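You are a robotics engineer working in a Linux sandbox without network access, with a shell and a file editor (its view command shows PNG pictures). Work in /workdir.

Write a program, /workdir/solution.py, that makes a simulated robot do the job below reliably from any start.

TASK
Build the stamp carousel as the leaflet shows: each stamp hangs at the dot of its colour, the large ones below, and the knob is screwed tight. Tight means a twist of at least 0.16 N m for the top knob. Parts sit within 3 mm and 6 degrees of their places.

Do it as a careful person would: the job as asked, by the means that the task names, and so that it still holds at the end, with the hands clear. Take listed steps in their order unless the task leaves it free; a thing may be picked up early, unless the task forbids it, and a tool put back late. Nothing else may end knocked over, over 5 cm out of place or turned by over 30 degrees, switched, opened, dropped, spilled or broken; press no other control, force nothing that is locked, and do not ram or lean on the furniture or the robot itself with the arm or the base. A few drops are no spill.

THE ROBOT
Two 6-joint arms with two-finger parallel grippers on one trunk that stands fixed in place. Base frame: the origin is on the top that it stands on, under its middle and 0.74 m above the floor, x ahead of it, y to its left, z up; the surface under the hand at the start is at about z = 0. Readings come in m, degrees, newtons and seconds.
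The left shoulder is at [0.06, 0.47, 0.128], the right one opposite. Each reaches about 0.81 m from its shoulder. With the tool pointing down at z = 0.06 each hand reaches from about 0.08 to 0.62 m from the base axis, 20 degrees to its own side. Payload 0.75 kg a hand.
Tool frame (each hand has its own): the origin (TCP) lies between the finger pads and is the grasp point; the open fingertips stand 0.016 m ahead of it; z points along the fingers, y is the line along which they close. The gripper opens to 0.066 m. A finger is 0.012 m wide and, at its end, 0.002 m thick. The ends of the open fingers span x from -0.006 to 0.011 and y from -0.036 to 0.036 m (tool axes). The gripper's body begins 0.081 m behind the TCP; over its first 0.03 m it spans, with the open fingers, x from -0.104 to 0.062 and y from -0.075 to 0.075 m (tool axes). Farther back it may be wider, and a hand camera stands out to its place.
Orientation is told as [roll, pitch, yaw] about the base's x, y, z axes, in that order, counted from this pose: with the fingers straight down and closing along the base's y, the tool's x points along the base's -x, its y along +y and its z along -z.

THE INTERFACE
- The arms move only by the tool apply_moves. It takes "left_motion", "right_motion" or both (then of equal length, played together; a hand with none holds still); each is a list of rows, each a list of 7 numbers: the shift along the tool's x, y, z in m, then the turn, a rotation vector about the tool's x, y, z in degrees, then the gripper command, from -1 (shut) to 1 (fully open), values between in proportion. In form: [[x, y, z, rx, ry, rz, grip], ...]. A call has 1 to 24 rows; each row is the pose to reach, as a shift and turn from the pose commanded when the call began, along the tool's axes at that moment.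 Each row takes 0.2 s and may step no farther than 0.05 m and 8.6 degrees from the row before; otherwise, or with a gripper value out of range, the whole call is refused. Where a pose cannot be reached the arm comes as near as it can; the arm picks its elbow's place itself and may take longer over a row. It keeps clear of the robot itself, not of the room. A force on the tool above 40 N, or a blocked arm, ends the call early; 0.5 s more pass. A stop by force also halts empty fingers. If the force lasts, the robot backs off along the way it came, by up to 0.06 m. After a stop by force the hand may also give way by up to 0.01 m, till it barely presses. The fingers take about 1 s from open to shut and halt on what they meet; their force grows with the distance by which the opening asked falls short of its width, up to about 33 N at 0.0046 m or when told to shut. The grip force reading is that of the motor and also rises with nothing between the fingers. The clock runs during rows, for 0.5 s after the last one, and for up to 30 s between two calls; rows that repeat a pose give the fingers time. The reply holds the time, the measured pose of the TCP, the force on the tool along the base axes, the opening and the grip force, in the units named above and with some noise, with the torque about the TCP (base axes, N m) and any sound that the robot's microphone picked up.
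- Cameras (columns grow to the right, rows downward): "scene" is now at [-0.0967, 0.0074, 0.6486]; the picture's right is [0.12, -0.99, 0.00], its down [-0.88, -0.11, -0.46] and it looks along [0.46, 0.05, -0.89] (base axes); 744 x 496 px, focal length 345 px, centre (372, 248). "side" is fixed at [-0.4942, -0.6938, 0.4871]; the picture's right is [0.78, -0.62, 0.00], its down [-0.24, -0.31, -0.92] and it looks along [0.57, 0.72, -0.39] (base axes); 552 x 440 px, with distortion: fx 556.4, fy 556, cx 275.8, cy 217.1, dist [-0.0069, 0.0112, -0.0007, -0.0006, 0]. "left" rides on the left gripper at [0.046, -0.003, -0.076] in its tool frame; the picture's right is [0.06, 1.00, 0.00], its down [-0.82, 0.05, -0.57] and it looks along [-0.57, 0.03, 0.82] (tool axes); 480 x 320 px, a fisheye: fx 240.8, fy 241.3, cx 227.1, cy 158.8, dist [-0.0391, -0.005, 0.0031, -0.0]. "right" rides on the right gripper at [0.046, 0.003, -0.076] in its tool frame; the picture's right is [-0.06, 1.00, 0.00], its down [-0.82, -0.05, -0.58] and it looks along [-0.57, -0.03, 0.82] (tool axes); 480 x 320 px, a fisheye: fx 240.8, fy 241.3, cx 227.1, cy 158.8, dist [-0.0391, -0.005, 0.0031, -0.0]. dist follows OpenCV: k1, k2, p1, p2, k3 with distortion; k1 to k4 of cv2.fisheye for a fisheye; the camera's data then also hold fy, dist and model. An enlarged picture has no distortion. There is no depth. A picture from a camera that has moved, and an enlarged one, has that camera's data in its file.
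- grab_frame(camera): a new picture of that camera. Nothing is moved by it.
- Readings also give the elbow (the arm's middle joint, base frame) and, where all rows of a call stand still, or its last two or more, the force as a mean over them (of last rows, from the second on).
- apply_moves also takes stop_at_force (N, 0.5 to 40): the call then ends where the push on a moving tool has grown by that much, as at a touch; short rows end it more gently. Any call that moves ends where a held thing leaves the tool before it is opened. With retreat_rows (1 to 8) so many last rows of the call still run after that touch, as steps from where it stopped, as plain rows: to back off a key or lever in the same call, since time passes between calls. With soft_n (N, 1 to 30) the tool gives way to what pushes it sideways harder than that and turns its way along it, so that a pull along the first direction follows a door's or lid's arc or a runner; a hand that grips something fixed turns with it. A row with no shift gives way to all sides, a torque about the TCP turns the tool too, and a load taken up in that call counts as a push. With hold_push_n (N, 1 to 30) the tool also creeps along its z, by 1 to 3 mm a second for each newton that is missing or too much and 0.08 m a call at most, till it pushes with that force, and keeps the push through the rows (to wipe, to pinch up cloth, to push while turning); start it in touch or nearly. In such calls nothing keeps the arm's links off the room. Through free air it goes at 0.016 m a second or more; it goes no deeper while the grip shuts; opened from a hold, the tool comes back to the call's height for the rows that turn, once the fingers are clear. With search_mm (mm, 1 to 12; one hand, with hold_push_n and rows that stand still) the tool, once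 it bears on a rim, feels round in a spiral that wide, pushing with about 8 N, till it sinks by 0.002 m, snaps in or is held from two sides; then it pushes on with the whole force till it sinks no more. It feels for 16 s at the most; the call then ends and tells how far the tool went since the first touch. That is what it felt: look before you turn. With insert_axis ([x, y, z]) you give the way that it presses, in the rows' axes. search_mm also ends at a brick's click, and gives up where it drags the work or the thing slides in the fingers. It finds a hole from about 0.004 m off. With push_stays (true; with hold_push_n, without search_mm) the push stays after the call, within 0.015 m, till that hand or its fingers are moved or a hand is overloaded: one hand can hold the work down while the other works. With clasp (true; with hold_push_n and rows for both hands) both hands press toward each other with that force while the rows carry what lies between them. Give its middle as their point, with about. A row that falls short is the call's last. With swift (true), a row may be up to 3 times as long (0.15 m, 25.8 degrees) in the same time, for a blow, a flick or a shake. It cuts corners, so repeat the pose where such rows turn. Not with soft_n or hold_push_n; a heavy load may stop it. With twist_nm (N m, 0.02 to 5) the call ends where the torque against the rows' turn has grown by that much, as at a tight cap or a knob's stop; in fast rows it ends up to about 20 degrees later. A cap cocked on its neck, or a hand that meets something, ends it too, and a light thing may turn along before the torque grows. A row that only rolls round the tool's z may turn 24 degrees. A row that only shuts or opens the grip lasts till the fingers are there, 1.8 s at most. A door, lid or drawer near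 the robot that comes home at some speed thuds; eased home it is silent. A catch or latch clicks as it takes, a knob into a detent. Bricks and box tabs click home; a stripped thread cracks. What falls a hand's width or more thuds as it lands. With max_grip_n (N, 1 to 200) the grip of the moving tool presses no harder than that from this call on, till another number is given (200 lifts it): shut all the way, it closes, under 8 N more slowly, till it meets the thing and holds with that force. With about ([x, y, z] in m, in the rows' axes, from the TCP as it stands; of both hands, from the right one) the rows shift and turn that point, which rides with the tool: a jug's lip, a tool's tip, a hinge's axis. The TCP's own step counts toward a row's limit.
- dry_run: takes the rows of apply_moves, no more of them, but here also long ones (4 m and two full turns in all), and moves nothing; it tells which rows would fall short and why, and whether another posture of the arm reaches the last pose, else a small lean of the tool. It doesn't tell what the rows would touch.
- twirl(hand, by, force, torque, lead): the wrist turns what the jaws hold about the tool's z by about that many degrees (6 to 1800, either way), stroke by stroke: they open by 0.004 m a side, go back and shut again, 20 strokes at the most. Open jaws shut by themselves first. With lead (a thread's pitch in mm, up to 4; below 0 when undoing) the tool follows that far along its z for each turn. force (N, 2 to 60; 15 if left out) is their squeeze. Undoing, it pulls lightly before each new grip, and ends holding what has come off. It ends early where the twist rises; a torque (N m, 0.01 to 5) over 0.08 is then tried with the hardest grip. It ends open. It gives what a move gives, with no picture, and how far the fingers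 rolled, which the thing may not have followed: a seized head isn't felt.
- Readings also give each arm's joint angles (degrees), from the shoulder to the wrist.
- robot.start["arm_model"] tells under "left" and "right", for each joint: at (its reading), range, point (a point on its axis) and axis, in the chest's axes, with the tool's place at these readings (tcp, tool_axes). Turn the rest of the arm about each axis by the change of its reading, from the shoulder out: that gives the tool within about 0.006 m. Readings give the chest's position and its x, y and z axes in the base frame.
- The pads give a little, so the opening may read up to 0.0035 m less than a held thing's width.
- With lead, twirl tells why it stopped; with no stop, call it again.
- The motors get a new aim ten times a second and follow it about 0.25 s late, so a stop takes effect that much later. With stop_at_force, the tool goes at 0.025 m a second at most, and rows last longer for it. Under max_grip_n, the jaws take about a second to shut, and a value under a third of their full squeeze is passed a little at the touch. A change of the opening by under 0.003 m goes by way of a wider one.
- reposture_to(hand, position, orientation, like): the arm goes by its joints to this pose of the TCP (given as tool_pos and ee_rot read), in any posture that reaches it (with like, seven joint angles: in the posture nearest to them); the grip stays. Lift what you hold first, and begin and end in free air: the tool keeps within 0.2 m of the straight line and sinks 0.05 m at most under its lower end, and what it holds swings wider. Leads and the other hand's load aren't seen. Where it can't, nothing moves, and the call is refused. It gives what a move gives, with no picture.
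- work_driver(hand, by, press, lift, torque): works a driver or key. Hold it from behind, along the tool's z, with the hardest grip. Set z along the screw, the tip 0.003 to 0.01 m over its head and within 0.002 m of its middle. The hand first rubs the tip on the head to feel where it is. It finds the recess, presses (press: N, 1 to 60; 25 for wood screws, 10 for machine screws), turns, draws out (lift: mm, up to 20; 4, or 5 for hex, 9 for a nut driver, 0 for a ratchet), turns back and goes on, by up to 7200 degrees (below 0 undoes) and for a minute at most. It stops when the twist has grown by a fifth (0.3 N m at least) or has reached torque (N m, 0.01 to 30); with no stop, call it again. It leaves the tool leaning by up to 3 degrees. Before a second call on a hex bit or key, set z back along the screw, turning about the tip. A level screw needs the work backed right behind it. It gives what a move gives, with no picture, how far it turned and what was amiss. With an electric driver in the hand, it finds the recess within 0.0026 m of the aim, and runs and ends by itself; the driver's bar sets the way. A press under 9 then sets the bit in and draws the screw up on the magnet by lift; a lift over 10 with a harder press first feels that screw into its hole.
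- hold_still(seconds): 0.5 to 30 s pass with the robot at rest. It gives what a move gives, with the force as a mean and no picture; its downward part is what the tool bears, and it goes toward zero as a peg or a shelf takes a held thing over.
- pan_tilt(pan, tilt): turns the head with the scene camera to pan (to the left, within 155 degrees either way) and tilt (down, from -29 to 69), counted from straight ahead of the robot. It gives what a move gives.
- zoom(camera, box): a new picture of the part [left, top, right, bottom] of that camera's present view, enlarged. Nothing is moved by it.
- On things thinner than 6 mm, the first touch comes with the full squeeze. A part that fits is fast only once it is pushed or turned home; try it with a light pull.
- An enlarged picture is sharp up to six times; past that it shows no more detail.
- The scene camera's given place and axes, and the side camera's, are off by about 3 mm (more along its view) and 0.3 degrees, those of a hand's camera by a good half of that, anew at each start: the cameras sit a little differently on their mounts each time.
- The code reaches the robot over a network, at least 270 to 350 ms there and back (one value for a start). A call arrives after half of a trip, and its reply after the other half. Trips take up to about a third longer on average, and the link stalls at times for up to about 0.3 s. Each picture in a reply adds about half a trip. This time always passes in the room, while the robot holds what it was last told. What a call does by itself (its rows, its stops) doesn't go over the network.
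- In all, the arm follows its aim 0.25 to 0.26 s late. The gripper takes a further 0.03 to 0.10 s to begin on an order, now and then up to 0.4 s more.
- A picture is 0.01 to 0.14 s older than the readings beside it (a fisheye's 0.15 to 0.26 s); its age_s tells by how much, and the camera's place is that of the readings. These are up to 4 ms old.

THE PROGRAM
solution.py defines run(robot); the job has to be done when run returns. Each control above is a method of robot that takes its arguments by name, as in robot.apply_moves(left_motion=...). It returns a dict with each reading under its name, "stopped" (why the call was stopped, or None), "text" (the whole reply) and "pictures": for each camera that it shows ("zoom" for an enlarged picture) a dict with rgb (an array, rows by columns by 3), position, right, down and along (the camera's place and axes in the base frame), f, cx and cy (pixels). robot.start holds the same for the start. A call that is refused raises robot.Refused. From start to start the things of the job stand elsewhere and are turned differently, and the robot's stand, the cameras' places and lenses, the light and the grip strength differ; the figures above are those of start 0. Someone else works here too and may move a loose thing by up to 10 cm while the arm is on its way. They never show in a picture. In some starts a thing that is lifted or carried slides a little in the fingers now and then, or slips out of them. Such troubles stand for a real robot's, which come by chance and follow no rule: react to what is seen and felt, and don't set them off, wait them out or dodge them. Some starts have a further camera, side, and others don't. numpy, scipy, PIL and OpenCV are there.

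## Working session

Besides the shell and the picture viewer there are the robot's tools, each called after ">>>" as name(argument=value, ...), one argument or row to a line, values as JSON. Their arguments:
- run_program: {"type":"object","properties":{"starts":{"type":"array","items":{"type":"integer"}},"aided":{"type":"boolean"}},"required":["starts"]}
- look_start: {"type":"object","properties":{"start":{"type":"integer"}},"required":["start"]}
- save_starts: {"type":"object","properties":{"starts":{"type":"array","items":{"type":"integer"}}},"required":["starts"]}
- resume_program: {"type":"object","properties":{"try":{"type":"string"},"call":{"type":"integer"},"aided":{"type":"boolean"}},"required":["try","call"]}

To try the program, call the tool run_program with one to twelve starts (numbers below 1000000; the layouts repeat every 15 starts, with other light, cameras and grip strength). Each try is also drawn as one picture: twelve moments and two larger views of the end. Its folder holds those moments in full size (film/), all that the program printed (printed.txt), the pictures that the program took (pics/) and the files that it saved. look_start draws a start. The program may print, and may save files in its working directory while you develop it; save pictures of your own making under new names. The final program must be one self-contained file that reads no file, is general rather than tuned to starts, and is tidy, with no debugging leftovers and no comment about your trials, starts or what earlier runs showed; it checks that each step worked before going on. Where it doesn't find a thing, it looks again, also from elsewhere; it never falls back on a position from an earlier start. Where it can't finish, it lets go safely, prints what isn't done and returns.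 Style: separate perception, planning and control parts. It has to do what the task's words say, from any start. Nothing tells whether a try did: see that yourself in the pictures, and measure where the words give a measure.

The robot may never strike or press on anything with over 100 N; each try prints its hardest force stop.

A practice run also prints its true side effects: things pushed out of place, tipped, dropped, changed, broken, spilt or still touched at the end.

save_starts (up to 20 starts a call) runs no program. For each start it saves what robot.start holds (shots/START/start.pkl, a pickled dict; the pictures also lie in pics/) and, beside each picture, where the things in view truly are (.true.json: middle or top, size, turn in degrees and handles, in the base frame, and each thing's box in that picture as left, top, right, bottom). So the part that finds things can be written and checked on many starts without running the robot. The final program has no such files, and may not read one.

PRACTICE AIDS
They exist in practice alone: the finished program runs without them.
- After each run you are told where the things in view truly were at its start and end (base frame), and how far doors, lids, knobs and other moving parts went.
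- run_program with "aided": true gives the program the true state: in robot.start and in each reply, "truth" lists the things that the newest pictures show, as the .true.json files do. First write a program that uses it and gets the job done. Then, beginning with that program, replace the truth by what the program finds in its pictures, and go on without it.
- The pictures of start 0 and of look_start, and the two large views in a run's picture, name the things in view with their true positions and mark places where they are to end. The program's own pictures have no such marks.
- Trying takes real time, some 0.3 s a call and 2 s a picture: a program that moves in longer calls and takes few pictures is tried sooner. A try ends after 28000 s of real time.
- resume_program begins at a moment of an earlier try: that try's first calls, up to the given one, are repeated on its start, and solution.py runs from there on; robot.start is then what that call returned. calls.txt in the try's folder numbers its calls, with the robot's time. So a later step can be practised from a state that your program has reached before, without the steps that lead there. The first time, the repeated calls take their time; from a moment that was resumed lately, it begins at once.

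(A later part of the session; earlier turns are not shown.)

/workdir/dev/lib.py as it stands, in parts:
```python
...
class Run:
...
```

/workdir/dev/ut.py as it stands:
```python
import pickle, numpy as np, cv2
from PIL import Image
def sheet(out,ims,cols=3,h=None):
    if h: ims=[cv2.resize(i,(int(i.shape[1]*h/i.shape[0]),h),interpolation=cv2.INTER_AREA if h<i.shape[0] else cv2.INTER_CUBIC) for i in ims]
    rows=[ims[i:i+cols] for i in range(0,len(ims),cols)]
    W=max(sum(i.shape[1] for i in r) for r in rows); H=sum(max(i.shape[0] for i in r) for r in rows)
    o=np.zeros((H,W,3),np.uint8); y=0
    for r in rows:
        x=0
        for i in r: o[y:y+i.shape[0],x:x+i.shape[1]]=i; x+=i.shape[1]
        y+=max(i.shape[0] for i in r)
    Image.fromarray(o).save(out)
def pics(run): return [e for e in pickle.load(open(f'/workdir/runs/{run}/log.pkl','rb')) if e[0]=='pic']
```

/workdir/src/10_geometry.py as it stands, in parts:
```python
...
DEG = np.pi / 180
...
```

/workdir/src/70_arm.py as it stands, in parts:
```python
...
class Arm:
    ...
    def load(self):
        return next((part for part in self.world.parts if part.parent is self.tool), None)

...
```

View /workdir/pics/a.png

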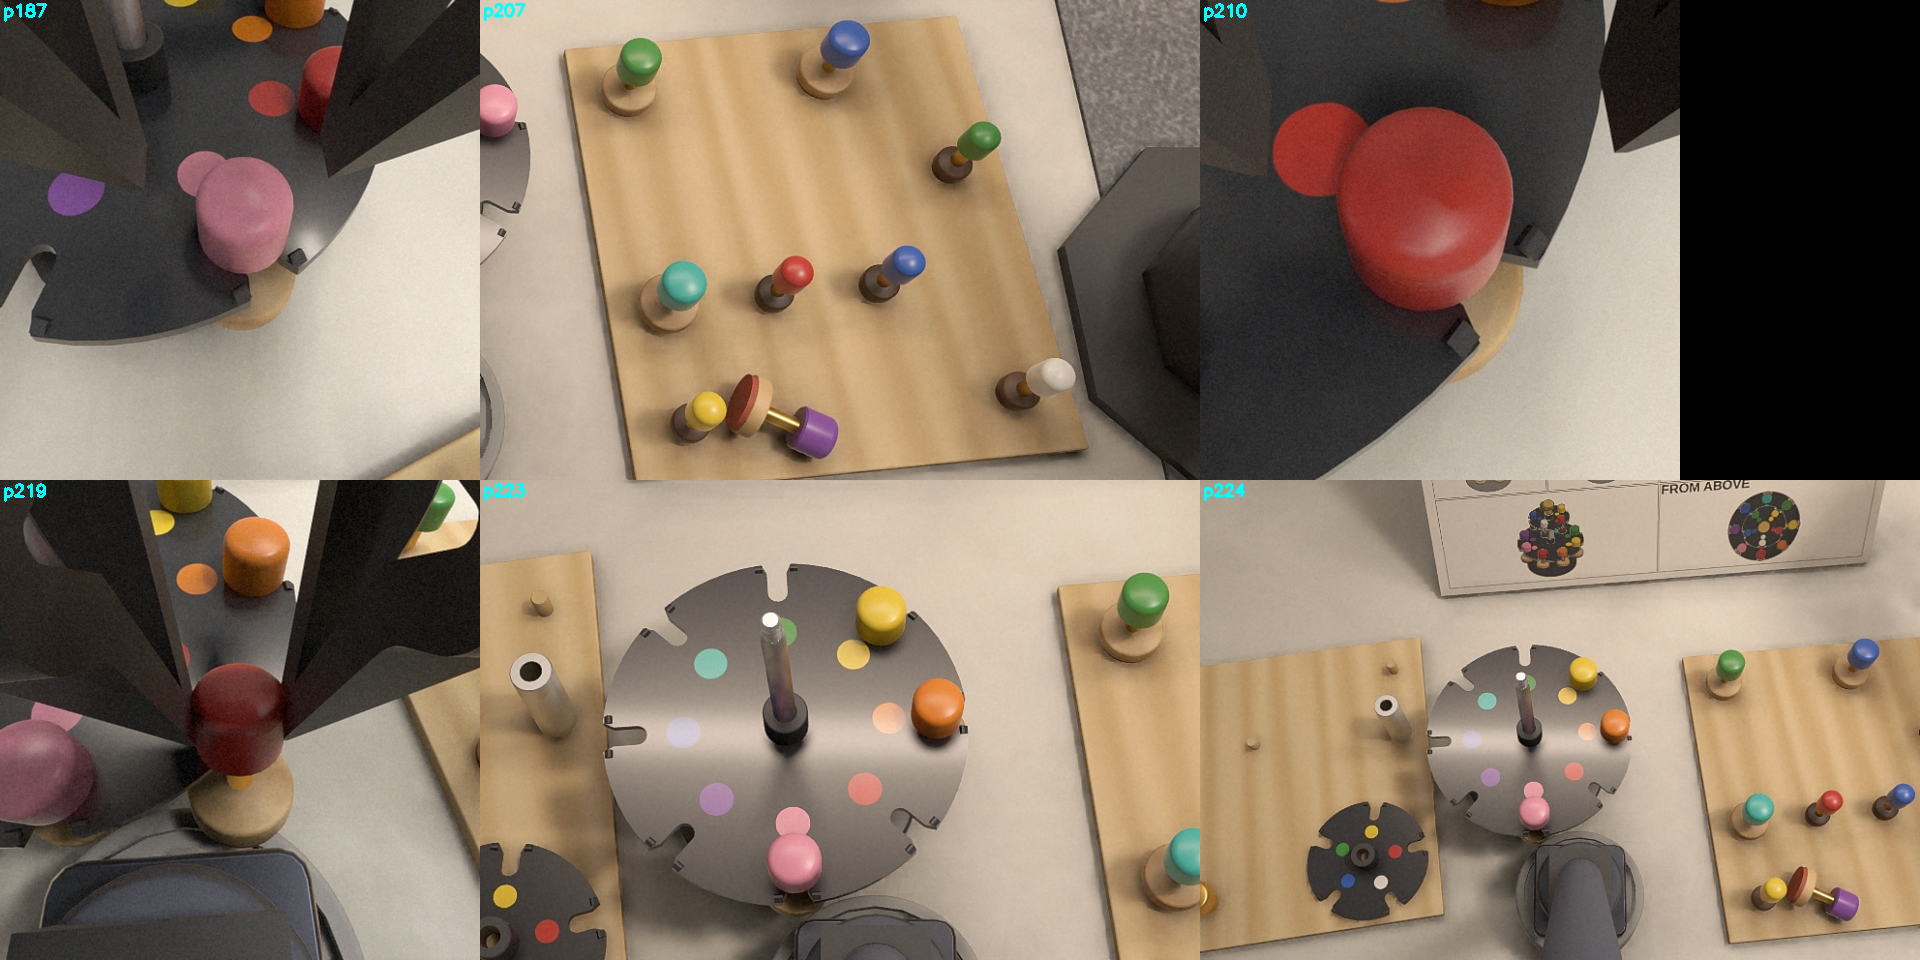

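```bash
cd /workdir && cat src/35_parts.py | sed -n 1,168p; grep -n -E "found foot|seen foot" runs/043_start18/log.txt | cut -c1-160 | sed -n '1,2p;10,30p'
```

```text
def dome(radius, z, flat_radius, top):
    return [(flat_radius + (radius - flat_radius) * np.cos(a), z + (top - z) * np.sin(a))
            for a in np.linspace(0, np.pi / 2, 5)]


def stamp_shape(head, base):
    return Shape(body=Lathe([(head - 0.7, 33), (head, 34), *dome(head, 47.6, head - 4.2, 52.1),
                             (0.1, 53)]),
                 neck=Lathe([(4, 13.8), (4, 33)]),
                 base=Lathe([(base, 3), (base, 10.8), (base - 1.4, 11.9), (4, 13.8)]),
                 sole=Lathe([(base - 1, 0), (base - 1, 3)]))


def sleeve_shape(length):
    return Shape(body=Lathe([(9.4, 0), (9.9, 0.5), (9.9, length - 0.5), (9.4, length)]),
                 bore=ring(5.15, length))


def wheel_shape(radius, slots, seat, dot_circle, dot):
    dots = {f"dot{k}": ring(dot, 4, dot_circle * heading(2 * np.pi * k / slots), 1.6)
            for k in range(slots)}
    return Shape(plate=Plate(radius, slots, seat, 4, 4.55, 5.3, 6.75),
                 hub=Lathe([(9.75, 4), (9.75, 20)]), bore=ring(5.15, 20), **dots)


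def leaflet_shape():
    """The sheet, known by its lower edge, its plan view and its drawings of the foot."""
    angles = np.linspace(0, 2 * np.pi, 25)
    drawn = (49.5, -100.5, 34, 34), (204, 152, 13.5, 21), (204, 50.5, 13.5, 21)
    ovals = [np.c_[x + a * np.cos(angles), y + b * np.sin(angles), 0 * angles]
             for x, y, a, b in drawn]
    points, ways = zip(polyline([(4, -210, 0), (4, 210, 0)], 9), *(polyline(o, 4) for o in ovals))
    return Shape(sheet=Box((0, -212, -40), (305, 212, -1)),
                 drawing=Curve(np.vstack(points), np.vstack(ways)))


def hand_shape(width):
    """The gripper at an opening, in the tool's frame."""
    pieces = dict(rail=Box((-30, -75, -115), (30, 75, -72)),
                  wrist=Box((-35, -35, -200), (35, 35, -115)),
                  camera=Box((30, -22, -120), (62, 22, -70)),
                  bracket=Box((-75, -23, -140), (-30, 23, -112)),
                  bracket_end=Box((-104, -23, -135), (-75, 23, -96)))
    for side, (tip, root) in itertools.product((1, -1), itertools.pairwise(range(0, 90, 11))):
        pieces[f"finger {side} {tip}"] = Box(
            (-0.36 * root, side * (width / 2 / MM + 0.1 * tip), 16 - root),
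            (7.5 + 0.2 * root, side * (width / 2 / MM + 0.44 * root), 16 - tip))
    return Shape(**pieces)


def upright(*yaws):
    return [Pose(R=turn(UP * yaw * DEG)) for yaw in yaws or (0,)]


def upside_down(height):
    return Pose(UP * height, turn([np.pi, 0, 0]))


def lying(height, dip, span=360):
    """Stances of a round part on its side: its origin at height mm, its top dip degrees down."""
    return [yaw @ Pose(UP * height * MM, turn([0, (90 + dip) * DEG, 0]))
            for yaw in upright(*range(0, span, 12))]


def propped(radius):
    """Stances of a disc that lies on top of something, or leans on it with its rim down."""
    return [Pose(UP * 14 * MM)] + [
        yaw @ Pose(UP * (radius * np.sin(lean * DEG) + 2 * MM), turn([0, lean * DEG, 0]))
        for lean, pitch in ((0, 360), (8, 90), (17, 36), (25, 20), (32, 20))
        for yaw in upright(*range(0, 360, pitch))]


PAINTS = {"red": (0.82, 0.22, 0.2), "orange": (1.0, 0.55, 0.2), "yellow": (1.0, 0.86, 0.24),
          "green": (0.27, 0.6, 0.25), "teal": (0.25, 0.78, 0.76), "blue": (0.22, 0.38, 0.8),
          "purple": (0.52, 0.31, 0.71), "pink": (0.98, 0.6, 0.74), "white": (1.0, 1.0, 1.0),
          "brass": (0.66, 0.47, 0.19), "silver": (0.67, 0.59, 0.47)}
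METALS = ("brass", "silver")


@dataclass(eq=False)
class Kind:
    """A sort of part. Lengths in mm, leans of the fingers in degrees."""

    name: str
    shape: Shape
    stances: list
    toppled: list = ()
    colours: tuple = (None,)
    seat: float = 0
    grip_height: float = 0
    grip_width: float = 0
    leans: tuple = ()
    pinch: tuple = (2.4, 0, 10.5)
    reversible: bool = False
    least_shown: float = 0.35

    @property
    def pad(self):
        """The point of the tool at which the part's handle is held."""
        return np.array(self.pinch) * MM


LARGE_STAMP = Kind("large stamp", stamp_shape(11.55, 16), upright(), lying(17.3, 7.1),
                   ("red", "orange", "yellow", "green", "teal", "blue", "purple", "pink"),
                   seat=40.5, grip_height=43.5, grip_width=22.8, leans=(10, 0, -12))
SMALL_STAMP = Kind("small stamp", stamp_shape(8.55, 10), upright(), lying(10.5, 2.5),
                   ("white", "red", "yellow", "green", "blue"),
                   seat=118.5, grip_height=43.5, grip_width=16.8, leans=(10, 0, -12))
SHORT_SLEEVE = Kind("short sleeve", sleeve_shape(48), upright(), lying(9.9, 0, 180), ("brass",),
                    seat=22, grip_height=38, grip_width=19.8, leans=(32,),
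                    reversible=True, least_shown=0.6)
LONG_SLEEVE = Kind("long sleeve", sleeve_shape(58), upright(), lying(9.9, 0, 180), ("silver",),
                   seat=90, grip_height=44, grip_width=19.8, leans=(28,),
                   reversible=True, least_shown=0.6)
LARGE_WHEEL = Kind("large wheel", wheel_shape(82, 8, 66.75, 46.2, 7.55), upright(*range(0, 45, 3)),
                   seat=70, grip_height=14, grip_width=19.5, leans=(25, 20))
SMALL_WHEEL = Kind("small wheel", wheel_shape(50, 5, 37.75, 23.2, 5.55), upright(*range(0, 72, 6)),
                   seat=148, grip_height=14, grip_width=19.5, leans=(20,))
KNOB = Kind("knob",
            Shape(stem=Lathe([(8.4, 0), (8.9, 0.5), (8.9, 13.4)]),
                  body=Lathe([(9.4, 13.4), (13.8, 17.5), *dome(13.8, 26.1, 10.6, 30.4),
                              (0.1, 31)])),
            upright(), lying(13.8, 0) + lying(8.6, -15.6), ("brass",),
            seat=174, grip_height=23, grip_width=27.6, leans=(0, 12, -10, 20),
            pinch=(0, 0, 3))
FOOT = Kind("foot",
            Shape(disc=Lathe([(62, 0), (62, 7.6), (60.5, 9.1), (40, 14), (16, 18)], 3),
                  collar=Lathe([(16, 18), (14, 22)], 2),
                  post=Lathe([(5, 22), (5, 168), (4, 169)], 2),
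                  thread=Lathe([(4, 169), (4, 180), (3, 181)], 0.6),
                  tip=ring(3, 181, pitch=0.6)),
            upright())
LEAFLET = Kind("leaflet", leaflet_shape(),
               [yaw @ Pose(R=turn([0, -59.5 * DEG, 0])) for yaw in upright(*range(-14, 15, 2))])
POST_TOP = 181 * MM
BOARD_TOP = 8 * MM
HEAD_BOTTOM = 33 * MM
PEG = Shape(peg=Lathe([(4.5, 0), (4.5, 10)]))
MAST = [(Shape(base=Lathe([(53, 0), (53, 50)]), joint=Lathe([(48, 50), (48, 108)])), Pose()),
        (Shape(pole=Lathe([(22, 0), (22, 400)])), Pose([0, 0, 0.1], turn([0, -16 * DEG, 0])))]


class Fingers:
    """Both fingers at an opening, in the tool's frame, as their hand's camera sees them."""

    CORNERS = np.array([(-22.3, 5.79, -42), (-1.42, -0.05, 15.67), (6.07, 0, 15.71),
                        (8.36, 1.45, 16), (16, 18.26, -22)])
    middle, size = np.zeros(3), 0.2

    def __init__(self, width):
        self.sides = [(self.CORNERS + [0, width / 2 / MM, 0]) * [1, side, 1] for side in (1, -1)]

    def edges(self, eye):
        lines = [polyline(part, 1.5) for c in self.sides for part in (c[:3], c[3:])]
        points = np.vstack([line[0] for line in lines])
        return points, np.vstack([line[1] for line in lines]), np.full(len(points), "finger")

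    def hides(self, points, eye):
        hidden = np.zeros(len(points), bool)
        for corners in self.sides:
            c = corners * MM - eye
            walls = unit(np.cross(c[[0, 1, 3]], c[[1, 2, 4]]))
            walls *= np.sign(walls @ (c[0] + c[4]))[:, None]
            hidden |= (unit(points - eye) @ walls.T > -0.012).all(1)
        return hidden & ((np.abs(points[:, 1]) > self.sides[0][2, 1] * MM - 2 * MM)
                         | (points[:, 2] > 0.01) | (points[:, 0] < 0))


2:[3 1s]   found foot fit 1 0.90 [137.7  15.7  -0. ] tilt 0.0 yaw 0.0 err [ 6.7 -1.3  0.5] true tilt 0
40:[22 43s]     seen foot scene [134.8  16.2   0. ] tilt 0.0 yaw 0.0 err [ 3.8 -0.8  0.5] true tilt 0
130:[85 166s]     seen foot scene [132.9  18.2   0. ] tilt 0.0 yaw -0.0 err [1.9 1.3 0.5] true tilt 0
320:[202 335s]     seen foot scene [131.2  18.5   0.1] tilt 0.0 yaw -0.0 err [0.2 1.6 0.6] true tilt 0
418:[257 445s]     seen foot scene [119.8  40.9   0.1] tilt 0.0 yaw -0.0 err [-0.2  1.   0.6] true tilt 0
```

```bash
cd /workdir && cat src/70_arm.py; sed -n 1,80p dev/lib.py
```

```text
# =============================================================================
# Control: one arm with its gripper and camera
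# =============================================================================


class Setback(Exception):
    """A step did not work as planned."""


class Arm:
    """Moves a hand to true poses, making up for sag and friction in the joints."""

    SAG = np.array([0, -0.165, -0.19, -0.5, -0.6, 0]) * DEG
    FRICTION = np.array([0.26, 0.14, 0.04, 0.05, 0.1, 0.12]) * DEG
    FRICTION_PER_LOAD = np.array([0, 0.078, 0.12, 0, 0, 0]) * DEG

    def __init__(self, robot, world, hand):
        self.robot, self.world, self.hand = robot, world, hand
        self.tool, self.camera = world.tools[hand], world.cameras[hand]
        self.chain = self.tool.chain
        self.command = self.tool.reading
        self.in_step = False
        self.opening = self.girth = OPEN_WIDTH
        self.trim = np.zeros(6)
        self.twist = 0.0

    @property
    def pose(self):
        return self.tool.pose

    @property
    def load(self):
        return next((part for part in self.world.parts if part.parent is self.tool), None)

    @property
    def on_rim(self):
        """Whether the fingers are set for a wheel's rim."""
        return self.girth == RIM_WIDTH

    def upheld(self, q, drive=0):
        """The angles to command so that joints moving in the sense of drive come to rest at q."""
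        load = self.chain.loads(q)
        return q + self.SAG * load + drive * (self.FRICTION + self.FRICTION_PER_LOAD * abs(load))

    def resync(self):
        """Makes the commanded pose known again; only in free air."""
        if not self.in_step:
            pose = self.chain.pose(self.upheld(self.tool.q))
            angles = Rotation.from_matrix(pose.R @ TOOL_DOWN).as_euler("xyz", degrees=True)
            self.tool.read(self.robot.reposture_to(hand=self.hand, position=pose.p.tolist(),
                                                   orientation=angles.tolist()))
            self.command, self.in_step = pose, True

    def rows(self, commands):
        """The argument that gives the robot poses as the motors read them, one row each."""
        grip = float(np.clip(2 * self.opening / OPEN_WIDTH - 1, -1, 1))
        rows, last = [], np.zeros(3)
        for pose in commands:
            step = self.command.inv() @ pose
            short_way = rotvec(step.R) / DEG
            last = min(short_way, short_way - 360 * unit(short_way), key=lambda v: norm(v - last))
            rows.append([*step.p.tolist(), *last.tolist(), grip])
        return {f"{self.hand}_motion": rows}

    def hindrance(self, reply, commands):
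        """What a reply tells of a row that failed, if any; that row's posture is then barred."""
        failed = re.search(r"(?:stopped in |\()row (\d+)(?:: .*short by| \().*", reply["text"])
        if failed:
            self.tool.barred.append(self.chain.joints(commands[:int(failed[1])][-1]))
        return reply.get("stopped") or (failed and f"the {self.hand} arm falls short {failed[0]}")

    def send(self, commands, **options):
        """Plays poses, and raises a setback if the move is cut short or the load is lost."""
        for batch in itertools.batched(commands, 24):
            reply = self.robot.apply_moves(**self.rows(batch), **options)
            self.tool.read(reply)
            self.command = batch[-1]
            self.twist = -np.dot(reply[f"{self.hand}_ft_torque"], self.tool.reading.axis)
            trouble = self.hindrance(reply, batch)
            if trouble or norm(self.command.p - self.tool.reading.p) > 0.04:
                trouble = trouble or f"the {self.hand} arm has not followed"
                self.command, self.in_step = self.chain.pose(self.upheld(self.tool.q)), False
            if (part := self.load) and not self.feels_part():
                trouble = f"the {part.name} slipped out of the {self.hand} hand"
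                self.world.lose(part)
                self.open_for(self.girth)
            if trouble:
                self.tool.read(self.robot.apply_moves(**self.rows([self.command])))
                raise Setback(trouble)

    @contextmanager
    def leaving_by(self, way):
        """Backs the hand out through the poses of way() if what is done within fails."""
        try:
            yield
        except Setback:
            self.glide(*way())
            raise

    def follow(self, path, **options):
        """Goes through motor angles, one row each."""
        commands, last, drive = [self.command], self.tool.q, np.zeros(6)
        for q in path:
            drive = np.clip(drive + (q - last) / (0.04 * DEG), -1, 1)
            aim = self.chain.pose(self.upheld(q, drive) + self.trim)
            commands += commands[-1].towards(aim, 0.045, 8.4 * DEG)
            last = q
        self.send(commands[1:], **options)

    def travel(self, goal, margin=0.015):
        """Goes to a pose by a way that keeps the hand and its load clear."""
        width = self.tool.width if self.load else max(self.tool.width, self.opening)
        for _ in range(5):
            corners = Planner(self.world, self.hand, width, self.load, margin=margin).route(goal)
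            path = [q for a, b in itertools.pairwise([self.tool.q, *corners])
                    if abs(b - a).max() > 1e-6
                    for q in joint_steps(self.chain, a, b, 0.025, 7 * DEG)]
            if not path or self.can_follow(path):
                return self.follow(path)
        raise Setback(f"the {self.hand} arm finds no way")

    def can_follow(self, path):
        poses = [self.chain.pose(self.upheld(q)) for q in path[::-(len(path) // 24 + 1)][::-1]]
        return not self.hindrance(self.robot.dry_run(**self.rows(poses)), poses)

    def glide(self, *poses, pace=0.008, **options):
        """Goes along straight lines through poses, at most pace metres a row."""
        self.follow([self.tool.joints(pose) for a, b in itertools.pairwise([self.pose, *poses])
                     for pose in a.towards(b, pace, 5 * DEG)], **options)

    def settle(self, pose, point, sideways, upright, tries=3):
        """Nudges a point of the tool to within so many mm of its place; how far off it stays."""
        goal = pose(point)
        for _ in range(tries):
            now = self.pose
            miss, askew = goal - now(point), now.step_to(pose)[3:]
            if (norm(miss[:2]) < sideways * MM and abs(miss[2]) < upright * MM
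                    and norm(askew) < 1.2 * DEG):
                break
            askew *= max(0, 1 - 0.25 * DEG / max(norm(askew), 1e-9))
            q = self.tool.joints(now.turned(askew, now(point)) + miss)
            self.follow([q])
            self.trim = np.clip(0.8 * self.trim + 0.2 * (q - self.tool.q), -0.3 * DEG, 0.3 * DEG)
        return norm(goal - self.pose(point))

    def roll(self, degrees):
        """Turns the wrist about the fingers' axis."""
        steps = np.linspace(0, degrees, 2 + int(abs(degrees) / 20))[1:]
        self.send([self.command @ Pose(R=turn(UP * step * DEG)) for step in steps])

    def grip(self, opening, force=None):
        self.opening = opening
        self.send([self.command], **({"max_grip_n": force} if force else {}))

    def open_for(self, girth):
        """Has the fingers open, in the next move, for a part that is so wide."""
        self.girth, self.opening = girth, opening_for(girth)

    def release(self):
        self.grip(opening_for(self.girth))

    def feels_part(self):
        """Whether the fingers stand about as far apart as the part is wide."""
        return abs(self.tool.width + 1 * MM - self.girth) < 4 * MM

    def holds_well(self):
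        """Whether the load sits in the fingers about as it is meant to."""
        part = self.load
        if isinstance(part, Wheel):
            return not self.on_rim
        askew = min(norm(part.local.axis - leaning(0, lean * DEG)[2]) for lean in part.kind.leans)
        slid = self.pose.inv()(part.handle) - part.kind.pad
        return askew < 12 * DEG and norm(slid / [7, 7, 4.5]) < MM


import sys,glob,pickle
sys.path.insert(0,'/workdir/dev')
for _f in sorted(glob.glob('/workdir/src/*.py')): exec(compile(open(_f).read(),_f,'exec'))
from ut import *
np.set_printoptions(suppress=True,linewidth=200,precision=2)
def draw(view,fits,s=1,gamma=0.7):
    im=(255*(view.rgb/255.)**gamma).astype(np.uint8)
    im=cv2.resize(im,None,fx=s,fy=s,interpolation=cv2.INTER_CUBIC)
    for f in fits if isinstance(fits,list) else [fits]:
        o=f.outline if isinstance(f,Fit) else f
        if o is None: continue
        off,sure=o.offsets(view,2) if len(o) else (np.zeros(0),)*2; h=(abs(off)<1.3)*np.minimum(1,2*sure)
        for (u,v),k in zip((o.pixels+.5)*s-.5,h):
            cv2.circle(im,(int(round(u*16)),int(round(v*16))),10,(0,255,0) if k>.5 else (255,0,0),-1,cv2.LINE_AA,4)
    return im
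def _un(x):
    if isinstance(x,dict):
        k=x.get('_')
        if k=='Pose': return Pose(x['p'],x['R'])
        if k=='Shape': return hand_shape(x['w']) if 'w' in x else PEG if x['n']=='PEG' else MAST[int(x['n'][4:])][0] if x['n'].startswith('MAST') else globals().get(x['n']).shape
        if k=='Fingers': return Fingers(x['w'])
        if k=='obj':
            o=object.__new__(globals()[x['c']]); o.__dict__.update(_un(x['d'])); return o
        return {a:_un(b) for a,b in x.items()}
    if isinstance(x,(list,tuple)): return type(x)(_un(y) for y in x)
    return x
class Run:
    def __init__(s,name):
        s.dir=sorted(glob.glob(f'/workdir/runs/*{name}'))[-1]; s.pics={}; s.fits={}; s.calls={}; s.moves=[]; s.other=[]; s.kw={}
        with open(s.dir+'/rec.pkl','rb') as f:
            while True:
                try: e=pickle.load(f)
                except Exception: break
                if e[0]=='start': s.start=e[1]; s.pics.update({'s'+k:p for k,p in e[1].get('pictures',{}).items()})
                elif e[0]=='pic': s.pics[e[1]]=e[3]; s.kw[e[1]]=e[2]
                elif e[0]=='fit': s.fits[e[1]]=e[2:]
                elif e[0]=='call': s.calls[e[1]]=e[2:]
                elif e[0]=='move': s.moves.append(_un(e[1:]))
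                else: s.other.append(_un(e))
    def pic(s,i):
        p=dict(s.pics[i])
        if isinstance(p['rgb'],bytes): p['rgb']=cv2.imdecode(np.frombuffer(p['rgb'],np.uint8),1)
        return p
    def fit(s,n):
        i,vp,things,guess,cov,screens,pose,share,a,k=_un(s.fits[n])
        v=View(s.pic(i)); v.pose=vp
        return v,things,guess,cov,screens,pose
    def overlay(s,n,scale=1,refit=False):
        v,things,guess,cov,screens,pose=s.fit(n)
        if refit: pose=fit_pose(v,things,guess,cov,screens).pose
        o=Outline(v,[(a,pose@b,*c) for a,b,*c in things],screens)
        if len(o):
            off,sure=o.offsets(v,2); f=Fit(pose,cov,o,np.zeros(6),None,(abs(off)<1.3)*np.minimum(1,2*sure))
        else: f=Fit(pose,cov,o)
        im=draw(v,f,scale)
        if v.size[0]==480: im=im[::-1,::-1].copy()
        cv2.putText(im,'%d @%s %.2f'%(n,s.fits[n][0],f.share),(3,16),0,.55,(0,255,255),2); return im
def state(run,call):
    import io,zlib
    class U(pickle.Unpickler):
        def persistent_load(s,x): return None if 'robot' in x else eval(x)
    r=run if isinstance(run,Run) else Run(run)
    e=[e for e in r.other if e[0]=='state' and e[1]==call][0]
    j=U(io.BytesIO(zlib.decompress(e[2]))).load()
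    for t in j.world.tools.values(): t.__dict__.setdefault('barred',[])
    for w in j.world.wheels:
        w.__dict__.setdefault('crept',set())
    return j
```

```bash
cd /workdir && cat dev/hook.py | head -120; for r in runs/042_*; do echo $r $(grep -E "seen foot" $r/log.txt | tail -1 | cut -c1-120); done
```

```text
# ---- development hooks
import pickle as _pk, os as _os, time as _time, traceback as _tb, io as _io, base64 as _b64, zlib as _zl
np.set_printoptions(suppress=True,linewidth=200,precision=2)
_S={'n':0,'call':0,'clock':0}
def _rec(*x):
    with open('rec.pkl','ab') as f: _pk.dump(_plain(x),f)
_NAMES={id(v.shape):k for k,v in list(globals().items()) if isinstance(v,Kind)}
_NAMES.update({id(s):'MAST%d'%k for k,(s,p) in enumerate(MAST)})
_NAMES[id(PEG)]='PEG'
_hs=hand_shape
def hand_shape(w):
    s=_hs(w); s._w=w; return s
def _plain(x):
    if isinstance(x,Pose): return {'_':'Pose','p':x.p,'R':x.R}
    if isinstance(x,Shape): return {'_':'Shape','w':x._w} if hasattr(x,'_w') else {'_':'Shape','n':_NAMES.get(id(x))}
    if isinstance(x,Fingers): return {'_':'Fingers','w':x.sides[0][2,1]*2e-3}
    if isinstance(x,(list,tuple)): return type(x)(_plain(y) for y in x)
    if isinstance(x,dict): return {k:_plain(v) for k,v in x.items()}
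    return x
def log(*a):
    with open('log.txt','a') as f: print('[%d %.0fs]'%(_S['call'],_S['clock']),*a,file=f)
def P(p): return '%s tilt %.1f yaw %.1f'%(np.round(p.p*1e3,1),p.tilt/DEG,p.yaw/DEG)
def TR(part):
    T=[t for t in (_S['robot'].truth or []) if part.kind.name in t['name']]
    if not T: return ''
    t=min(T,key=lambda t:norm(t['centre']-part.middle)); d=(part.middle-t['centre'])*1e3
    return 'err %s true tilt %s'%(np.round(d,1),t['tilt']) if norm(d)<25 else 'no truth'
_vi=View.__init__
def _vinit(self,picture,camera=None):
    _vi(self,picture,camera); self._id=picture.get('_id')
View.__init__=_vinit
_fit=fit_pose
def fit_pose(view,things,guess,cov,screens=(),*a,**k):
    t=_time.process_time(); f=_fit(view,things,guess,cov,screens,*a,**k); _S['n']+=1
    _rec('fit',_S['n'],getattr(view,'_id',None),view.pose,list(things),guess,cov,list(screens),f.pose,f.share,a,k)
    s=f.step
    if k.get('tries')!=1: log('      fit',_S['n'],view.camera.name,_NAMES.get(id(things[0][0]),'?'),len(things),'share %.2f n %d'%(f.share,f.support),np.round(s[:3]*1e3,1),np.round(s[3:]/DEG,1),'chi %.0f'%(s@np.linalg.solve(cov,s)),'%.1fs'%(_time.process_time()-t))
    f._n=_S['n']; return f
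class _Robot:
    def __init__(s,r):
        s._r=r; s.start=r.start; s.Refused=r.Refused; s.truth=r.start.get('truth'); _S['robot']=s
        for k,p in r.start.get('pictures',{}).items(): p['_id']='s'+k
        _rec('start',dict(r.start))
    def __getattr__(s,name):
        def f(**kw):
            assert _S['clock']<globals().get('CAP',2200), 'dev cap'
            try: r=getattr(s._r,name)(**kw)
            except s.Refused as e: log('REFUSED',name,e); raise
            _S['call']+=1; _S['clock']=r.get('clock',_S['clock']); s.last=r
            if r.get('truth'): s.truth=r['truth']
            for p in r.get('pictures',{}).values():
                p['_id']=_S['call']; q=dict(p); q['rgb']=cv2.imencode('.jpg',np.asarray(p['rgb']),[1,96,cv2.IMWRITE_JPEG_SAMPLING_FACTOR,cv2.IMWRITE_JPEG_SAMPLING_FACTOR_444])[1].tobytes(); _rec('pic',_S['call'],kw,q)
            _rec('call',_S['call'],name,kw,{k:v for k,v in r.items() if k!='pictures' and 'of its own' not in k})
            odd=[l for l in r['text'].split('\n') if not l.startswith(('clock','left_','right_','chest','head pan','stops so far','hardest','every row')) and 'joints allow' not in l and 'of its own' not in l and l.strip()]
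            if odd and name not in('grab_frame','zoom'): log('  >>',name,' | '.join(odd)[:600])
            return r
        return f
_send=Arm.send
def _send2(self,commands,**o):
    q0=self.tool.q
    try: _send(self,commands,**o)
    finally:
        F=_S['robot'].last.get(self.hand+'_wrist_force')
        _rec('move',_S['call'],self.hand,q0,self.chain.joints(commands[-1]),self.tool.q,self.in_step and not o,self.chain.loads(self.tool.q),self.pose,F,self.tool.width)
Arm.send=_send2
def _wrap(cls,name,after=None,before=None):
    if not hasattr(cls,name): return
    g=getattr(cls,name)
    def f(self,*a,**k):
        if before: before(self,*a,**k)
        c=_S['call']; t=_time.process_time(); r=g(self,*a,**k); _S['dc']=_S['call']-c; _S['dt']=_time.process_time()-t
        if after: after(r,self,*a,**k)
        return r
    setattr(cls,name,f)
def _st(A): return 'F %s w %.1f'%(_S['robot'].last.get(A.hand+'_wrist_force'),A.tool.width*1e3)+(' load %s %s'%(P(A.load.pose),TR(A.load)) if A.load else '')
_wrap(Arm,'settle',lambda r,A,pose,point,*a,**k: _S['dc'] and log('    settle',_S['dc'],np.round((A.pose(point)-pose(point))*1e3,1),'trim',A.trim/DEG))
_wrap(Arm,'glide',lambda r,A,*p,**k: log('    glide miss',np.round((A.pose.p-p[-1].p)*1e3,1),_st(A)))
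_wrap(Arm,'travel',lambda r,A,p,**k: log('    travel',A.hand,np.round(p.p*1e3),'miss',np.round((A.pose.p-p.p)*1e3,1),'q',np.round(A.tool.q/DEG),_st(A)))
_wrap(Arm,'grip',lambda r,A,*a,**k: log('    grip',a,_S['robot'].last.get(A.hand+'_grasp_force'),_st(A)))
def _route(r,p,goal):
    Q=[p.tool.q,*r]; log('    route',[np.round(p.tool.pose_at(q).p*1e3).tolist() for q in r[:2]],'worst',[round(float(p.costs(joint_steps(p.chain,a,b,.011,6*DEG)).max()),1) for a,b in zip(Q,Q[1:])],'%.1fs'%_S['dt'])
_wrap(Planner,'route',_route)
_wrap(World,'enter',lambda r,W,v,part,fit,cov: log('  found',part.name,'fit',fit._n,'%.2f'%W.merit(v,part,fit),P(part.pose),TR(part)))
def _sighted(r,W,v,*parts,**k):
    p=parts[0]
    if len(parts)>1: log('    offsets',v.camera.name,getattr(v.camera.parent,'offsets',np.zeros(1))/DEG)
    elif not r: log('    UNSEEN',p.name,v.camera.name)
    elif isinstance(p.parent,Wheel):
        d=p.local(UP*HEAD_BOTTOM)-UP*HEAD_BOTTOM-p.parent.hook(p); s=p.parent.slot(p); log('    hung',p.name,v.camera.name,'rad/tan/z',np.round(np.array([d@s,d@np.cross(UP,s),d[2]])*1e3,1),'tilt %.1f'%(p.local.tilt/DEG),TR(p))
    elif p.held: log('    held',p.name,v.camera.name,np.round((p.local(UP*p.kind.grip_height*MM)-p.kind.pad)*1e3,1),np.round(p.local.axis[:2]/DEG,1),TR(p))
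    else: log('    seen',p.name,v.camera.name,P(p.pose),TR(p))
_wrap(World,'sight',_sighted)
class _Pk(_pk.Pickler):
    def persistent_id(s,x):
        if isinstance(x,_Robot): return 'robot'
        if x is _S['robot'].Refused: return "_S['robot'].Refused"
        if isinstance(x,type) and globals().get(x.__name__) is x and x.__module__==Pose.__module__: return x.__name__
        if isinstance(x,Kind): return _NAMES[id(x.shape)]
        if isinstance(x,Shape): n=_NAMES[id(x)]; return n if n=='PEG' else 'MAST[%s][0]'%n[4:] if n[:4]=='MAST' else n+'.shape'
        if isinstance(x,Plate): return ('LARGE' if x.slots==8 else 'SMALL')+'_WHEEL.shape.pieces["plate"]'
        if isinstance(x,np.ndarray) and x.ndim==3: return 'None'
class _Un(_pk.Unpickler):
    def persistent_load(s,x): return _S['robot'] if x=='robot' else eval(x)
def _snap(name):
    def f(job,*a,**k):
        b=_io.BytesIO(); _Pk(b).dump(job); _rec('state',_S['call'],_zl.compress(b.getvalue())); log('==',name,*[getattr(x,'name',getattr(x,'hand',x)) for x in a])
    return f
for _n in ('thread','hang_next','inspect','start_knob','recover','tighten','finish'): _wrap(Job,_n,before=_snap(_n))
for _n in ('orient','take','set_down','look_closer','spot_from'): _wrap(Handler,_n,before=lambda s,*a,_n=_n,**k: log('  --',_n,*[getattr(x,'name',getattr(x,'hand','')) for x in a]))
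_wrap(Arm,'roll',lambda r,A,d: log('    roll %.0f twist %.2f'%(d,A.twist),[(t['centre'][:2],t['yaw']) for t in (_S['robot'].truth or [])[:1]]))
_wrap(World,'lose',lambda r,W,p: log('  LOSE',p.name,P(p.pose),TR(p)))
def _sb(self,m): Exception.__init__(self,m); log('SETBACK',m)
Setback.__init__=_sb
_M=[]
_wrap(World,'match',lambda r,W,v,p,*a,**k: _M.append('%s:%d %.2f/%d'%(''.join(w[:2] for w in p.name.split()[:2]),r._n,r.share,r.support)))
_wrap(World,'unseen',lambda r,W,p: log('    stock',*_M),lambda *a: _M.clear())
def _patch(job,R):
    job.troubles=(Setback,R.Refused,ValueError); job.__dict__.setdefault('measured',[])
runs/042_start73 [478 712s] seen foot scene [134.7 8.3 0.1] tilt 0.1 yaw -0.0
runs/042_start74 [475 728s] seen foot scene [167.4 15.5 0.2] tilt 0.0 yaw 0.0
runs/042_start75 [463 712s] seen foot scene [146.9 -24.1 0.2] tilt 0.1 yaw -0.0
runs/042_start76 [466 733s] seen foot scene [138.7 -5.5 0.3] tilt 0.0 yaw 0.0
runs/042_start77 [477 734s] seen foot scene [155.8 -39.9 0.2] tilt 0.1 yaw -0.0
runs/042_start78 [476 690s] seen foot left [131. 17.2 0.2] tilt 0.1 yaw -0.0
runs/042_start79 [467 692s] seen foot scene [149.3 24.5 0.1] tilt 0.0 yaw 0.0
runs/042_start80 [461 715s] seen foot scene [141.7 9.4 0.2] tilt 0.1 yaw 0.0
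runs/042_start81 [495 730s] seen foot left [140.8 -36.1 0.4] tilt 0.1 yaw -0.0
runs/042_start82 [437 692s] seen foot scene [161.1 -21.5 0.1] tilt 0.1 yaw 0.0
runs/042_start83 [482 722s] seen foot scene [177.4 16.5 0.3] tilt 0.0 yaw -0.0
runs/042_start84 [503 752s] seen foot left [161.4 -44.4 0.2] tilt 0.1 yaw 0.0
```

```bash
cd /workdir && python3 - <<'E'
import glob,json
for s in range(15):
    for f in sorted(glob.glob(f'shots/{s}/pics/*scene.true.json')+glob.glob(f'shots/{s}/*scene.true.json'))[:1]:
        t=json.load(open(f))
        t=t if isinstance(t,list) else t.get('things',t)
        for x in (t if isinstance(t,list) else t.values()):
            if 'foot' in str(x.get('name','')): print(s,{k:v for k,v in x.items() if k in('middle','top')})
E
```

```text
0 {}
1 {}
2 {}
3 {}
4 {}
5 {}
6 {}
7 {}
8 {}
9 {}
10 {}
11 {}
12 {}
13 {}
14 {}
```

```bash
cd /workdir/dev && cat > t30.py <<'E'
from lib import *
r=Run('043_start18')
for m in r.moves:
    if 214<=m[0]<=220:
        print(m[0],m[1],'cmd',m[3]/DEG,'got',m[4]/DEG,'pose',m[7].p*1e3,'tilt',180-m[7].tilt/DEG,m[8])
for c in (216,217,218):
    n,kw,rep=r.calls[c]
    print(c,len(kw['right_motion'])); print(rep['text'][:900])
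    print([ (t['name'],np.round(np.array(t['centre'])*1e3,1),t['tilt']) for t in rep.get('truth',[]) if any(k in t['name'] for k in('foot','pink','large wheel','red large'))])
E
python3 t30.py 2>&1 | cut -c1-260
```

```text
214 right cmd [ 73.9   24.77  78.19   1.61  74.36 -30.8 ] got [ 73.64  26.63  78.19   1.49  74.52 -30.56] pose [189.78  -9.8   92.65] tilt 2.2391208500556843 [2.7, 10.8, 0.5]
215 right cmd [ 73.65  24.52  76.56   1.51  75.53 -30.39] got [ 73.63  26.6   77.2    1.55  75.8  -30.65] pose [189.67  -9.51  97.88] tilt 2.371998841320817 [0.4, 1.9, -4.8]
218 right cmd [87.37 21.82 83.12  1.4  73.66 88.4 ] got [88.65 22.12 83.97  1.87 74.05 88.33] pose [ 64.29 -15.96 100.42] tilt 2.8215044292072378 [-3.6, -8.4, 3.6]
220 right cmd [92.14 17.25 87.57  1.6  72.4  92.78] got [91.12 19.04 87.62  1.09 72.19 92.7 ] pose [ 47.54 -26.45 106.19] tilt 1.8036242362045982 [2.0, 10.7, 0.3]
216 24
clock: 371.0
left_tool_pos: [0.2809, 0.3604, 0.1799]
left_ee_rot: [-2.1, -0.2, -24.1]
left_wrist_force: [0.2, 0.6, -0.4]
left_ft_torque: [0.0, -0.02, -0.02]
left_width: 0.0346
left_grasp_force: 0.0
left_joint angles: [24.6, -20.6, 0.0, 120.2, 2.2, 80.2, 0.1]
left_elbow: [0.0151, 0.491, 0.4299]
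right_tool_pos: [0.1819, -0.0149, 0.1088]
right_ee_rot: [1.7, 1.1, 0.1]
right_wrist_force: [0.2, 8.6, 4.8]
right_ft_torque: [0.28, -0.3, 0.19]
right_width: 0.0218
right_grasp_force: 23.0
right_joint angles: [74.3, 23.6, 0.0, 80.0, 1.6, 75.1, 73.9]
right_elbow: [0.1071, -0.302, 0.3789]
right joints allow a turn about the tool's z of: [100.0, -250.0]
chest position: [0.0001, 0.0, 0.1278]
chest axes: [[1.0, 0.0, 0.0], [0.0, 1.0, 0.0], [0.0, 0.0, 1.0]]
head pan, tilt: [0.1, 67.9]
[('carousel foot', array([168.,  48., 107.]), 27), ('large wheel', array([163.,  47.,  98.]), 27)]
217 24
clock: 376.6
left_tool_pos: [0.2809, 0.3604, 0.1799]
left_ee_rot: [-2.1, -0.2, -24.1]
left_wrist_force: [-0.8, 0.2, 0.5]
left_ft_torque: [0.05, 0.02, 0.02]
left_width: 0.0346
left_grasp_force: 0.1
left_joint angles: [24.6, -20.6, 0.0, 120.2, 2.2, 80.2, 0.1]
left_elbow: [0.0151, 0.491, 0.4299]
right_tool_pos: [0.0891, -0.0339, 0.1048]
right_ee_rot: [0.4, 1.4, -0.8]
right_wrist_force: [-1.2, -11.3, -1.1]
right_ft_torque: [0.05, 0.05, 0.11]
right_width: 0.0218
right_grasp_force: 22.6
right_joint angles: [85.5, 18.1, 0.0, 89.4, 1.6, 72.2, 85.8]
right_elbow: [0.0718, -0.3199, 0.3947]
right joints allow a turn about the tool's z of: [80.0, -260.0]
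chest position: [0.0001, 0.0, 0.1278]
chest axes: [[1.0, 0.0, 0.0], [0.0, 1.0, 0.0], [0.0, 0.0, 1.0]]
head pan, tilt: [0.1, 67.9]
[('carousel foot', array([120.,  40.,  90.]), 0), ('large wheel', array([120.,  40.,  80.]), 2)]
218 7
clock: 378.8
left_tool_pos: [0.2809, 0.3604, 0.1799]
left_ee_rot: [-2.1, -0.2, -24.1]
left_wrist_force: [-0.4, -0.2, 0.4]
left_ft_torque: [0.0, -0.01, 0.01]
left_width: 0.0346
left_grasp_force: 0.0
left_joint angles: [24.6, -20.6, 0.0, 120.2, 2.2, 80.2, 0.1]
left_elbow: [0.0151, 0.491, 0.4299]
right_tool_pos: [0.0646, -0.0141, 0.1006]
right_ee_rot: [-0.1, 1.8, -0.2]
right_wrist_force: [-3.6, -8.4, 3.6]
right_ft_torque: [-0.28, 0.05, 0.01]
right_width: 0.0218
right_grasp_force: 22.2
right_joint angles: [88.6, 22.1, 0.0, 84.0, 2.0, 74.0, 88.2]
right_elbow: [0.064, -0.302, 0.384]
right joints allow a turn about the tool's z of: [80.0, -150.0]
chest position: [0.0001, 0.0, 0.1278]
chest axes: [[1.0, 0.0, 0.0], [0.0, 1.0, 0.0], [0.0, 0.0, 1.0]]
head pan, tilt: [0.1, 67.9]
[('carousel foot', array([120.,  40.,  90.]), 0), ('large wheel', array([120.,  40.,  80.]), 2)]
```

```bash
cd /workdir && bash dev/br 043_start14 1 400 | sed -n '/INJECT/,$p' | head -60; cat runs/043_start14/printed.txt | cut -c1-200
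```

```text
[68 111s]   >> INJECT large wheel [159.1  48.4 220.6] tilt 0.0 yaw 20.9
[69 117s]   >> apply_moves heard: thud
[69 117s]   LOSE large wheel [161.3  34.3 209.4] tilt 0.1 yaw 20.8 no truth
[70 118s] SETBACK the large wheel slipped out of the left hand
[108 123s]   -- spot_from left  
[110 564s]     travel left [148.  93. 100.] miss [-0.1 -0.7  2.4] q [-77.  10. 102.   0.  70.  -1.] F [0.6, -0.7, 2.7] w 34.3
[111 564s]   -- spot_from left  
[113 580s]     travel left [108.  61. 100.] miss [-0.5 -0.1  1.6] q [-83.  14.  96.   0.  71. -57.] F [0.4, -0.4, 3.8] w 34.3
[114 580s]   -- spot_from left  
[116 598s]     travel left [197.  82. 100.] miss [0.1 0.9 0.7] q [-70.  14.  96.   0.  71.  55.] F [0.3, -1.6, 3.1] w 34.3
[117 598s]   -- spot_from right  
[122 626s]     travel right [142. -64. 170.] miss [ 1.6 -1.8  0.5] q [78. 11. 87.  2. 82. -2.] F [-1.0, -8.6, -2.9] w 66.1
[123 626s]   -- spot_from right  
[125 646s]     travel right [236. -59. 230.] miss [-1.2 -0.9 -1.1] q [ 67.  18.  66.   2.  97. -63.] F [-4.6, -8.3, -4.6] w 66.1
[126 646s]   -- spot_from right  
[128 666s]     travel right [ 74. -14. 170.] miss [ 1.3  1.2 -0.4] q [88. 20. 74.  2. 86. 57.] F [0.6, 1.7, 3.9] w 66.1
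[129 666s]   -- spot_from left  
[133 690s]     travel left [139. 133. 230.] miss [-0.9  0.6 -1.1] q [-77.  -2.  93.   0.  91.  -1.] F [-1.7, 6.6, -3.3] w 34.3
[134 690s]   found large wheel fit 3442 0.77 [156.3  74.5  55.4] tilt 43.6 yaw 14.8 err [ 2.4 -1.6 -4.4] true tilt 47
[136 701s]     travel left [141. 140. 100.] miss [-0.  -0.8  1.4] q [-76.   2. 113.   0.  67.  -1.] F [-0.3, -1.2, 3.4] w 34.3
[137 701s]     seen large wheel left [156.7  76.4  59.5] tilt 46.1 yaw 14.3 err [ 2.9  0.5 -0.6] true tilt 47
[137 701s]   -- take right large wheel 
[141 740s]     travel right [227.  22. 140.] miss [0.7 0.4 1.8] q [56. 29. 75. 46. 76. -7.] F [-4.8, -8.6, -0.8] w 20.6
[142 740s]     seen large wheel right [157.1  76.9  60.2] tilt 46.4 yaw 14.3 err [3.2 1.1 0.1] true tilt 47
[143 744s]     glide miss [0.2 0.5 1.3] F [0.3, 1.3, 2.0] w 20.6
[144 745s]     settle 1 [-0.2  0.5  0.4] trim [-0.01 -0.04  0.07  0.01 -0.06 -0.04]
[145 747s]     glide miss [ 4.1 -2.6  0.8] F [-4.4, -11.3, -0.2] w 20.6
[146 748s]     grip (0, 25) 32.7 F [-1.1, -2.8, 1.5] w 3.5
[147 750s]     glide miss [ -4.7   1.1 -10. ] F [-1.1, 4.7, -11.4] w 3.2 load [153.3  75.7  63.2] tilt 53.9 yaw 13.8 err [12.7 12.6  0.1] true tilt 48
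[147 750s]   -- set_down right
[150 761s]     travel right [  33. -154.  155.] miss [2.4 0.6 1. ] q [ 76.  11. 100.  31. 100. -50.] F [-0.1, -2.6, 0.8] w 3.2 load [ -10.9 -185.4   92.3] tilt 53.6 yaw 8
[151 763s]     glide miss [ 1.1 -0.9 -1.1] F [0.4, 1.0, 2.5] w 3.2 load [ -12.1 -187.6   65.5] tilt 53.6 yaw 85.2 err [-8.1 12.4 -0.6] true tilt 48
[151 763s]   LOSE large wheel [ -12.1 -187.6   65.5] tilt 53.6 yaw 85.2 err [-8.1 12.4 -0.6] true tilt 48
[152 764s]     grip (0.020999999999999998,) 0.5 F [0.1, 0.0, 0.6] w 21.3
[153 770s]   >> apply_moves heard: thud, thud, thud
[154 772s]     glide miss [-0.6 -1.4 -0.5] F [-4.1, -9.4, 0.2] w 21.3
[172 780s]   -- spot_from right  
[174 959s]     travel right [   3. -246.  100.] miss [0.2 0.5 0.9] q [104. -19. 135.   2.  64.  -2.] F [0.2, 0.7, 3.1] w 21.3
[175 959s]   -- spot_from right  
[177 980s]     travel right [  42. -214.  100.] miss [-0.2 -0.8  1.8] q [ 94. -14. 130.   2.  64. -62.] F [0.0, 0.4, 3.7] w 21.3
[178 980s]   -- spot_from right  
[180 999s]     travel right [ -47. -236.  100.] miss [-0.2 -0.3  0.6] q [114. -14. 130.   2.  64.  58.] F [0.3, 1.1, 3.4] w 21.3
[181 999s]   -- spot_from left  
[185 1020s]     travel left [153.  75. 100.] miss [-3.2 -0.3 -0.4] q [-77.  13.  98.   0.  70.  -1.] F [0.3, -0.7, 2.7] w 34.3
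[186 1020s]   -- spot_from left  
[188 1038s]     travel left [114.  43. 100.] miss [-0.   1.1  0.4] q [-83.  17.  92.  -0.  72. -56.] F [1.3, -1.4, 2.5] w 34.3
[189 1038s]   found large wheel fit 5338 0.67 [255.4  14.5  41.3] tilt 34.8 yaw 18.0 no truth
[189 1038s]   -- take left large wheel 
[191 1051s]     travel left [268.  16.  92.] miss [-1.7  1.3 -0.4] q [-56.  28.  81. -26.  70.  -3.] F [-5.0, 8.0, -0.7] w 34.3
[192 1051s]     UNSEEN large wheel left
[192 1051s]   LOSE large wheel [255.4  14.5  41.3] tilt 34.8 yaw 18.0 no truth
[192 1051s] SETBACK the large wheel is not where it was
[197 1057s]   LOSE purple large stamp [  14.5 -227.3    8. ] tilt 0.0 yaw 0.0 no truth
[197 1057s]   LOSE yellow small stamp [  12.3 -169.6    8. ] tilt 0.0 yaw 0.0 no truth
[198 1057s] cpu 818.638988813
Setback: the large wheel slipped out of the left hand
Setback: the large wheel is not where it was
Not done: putting on the large wheel; hanging the red large stamp, orange large stamp, yellow large stamp, green large stamp, teal large stamp, blue large stamp, purple large stamp, pink large stamp; 
```

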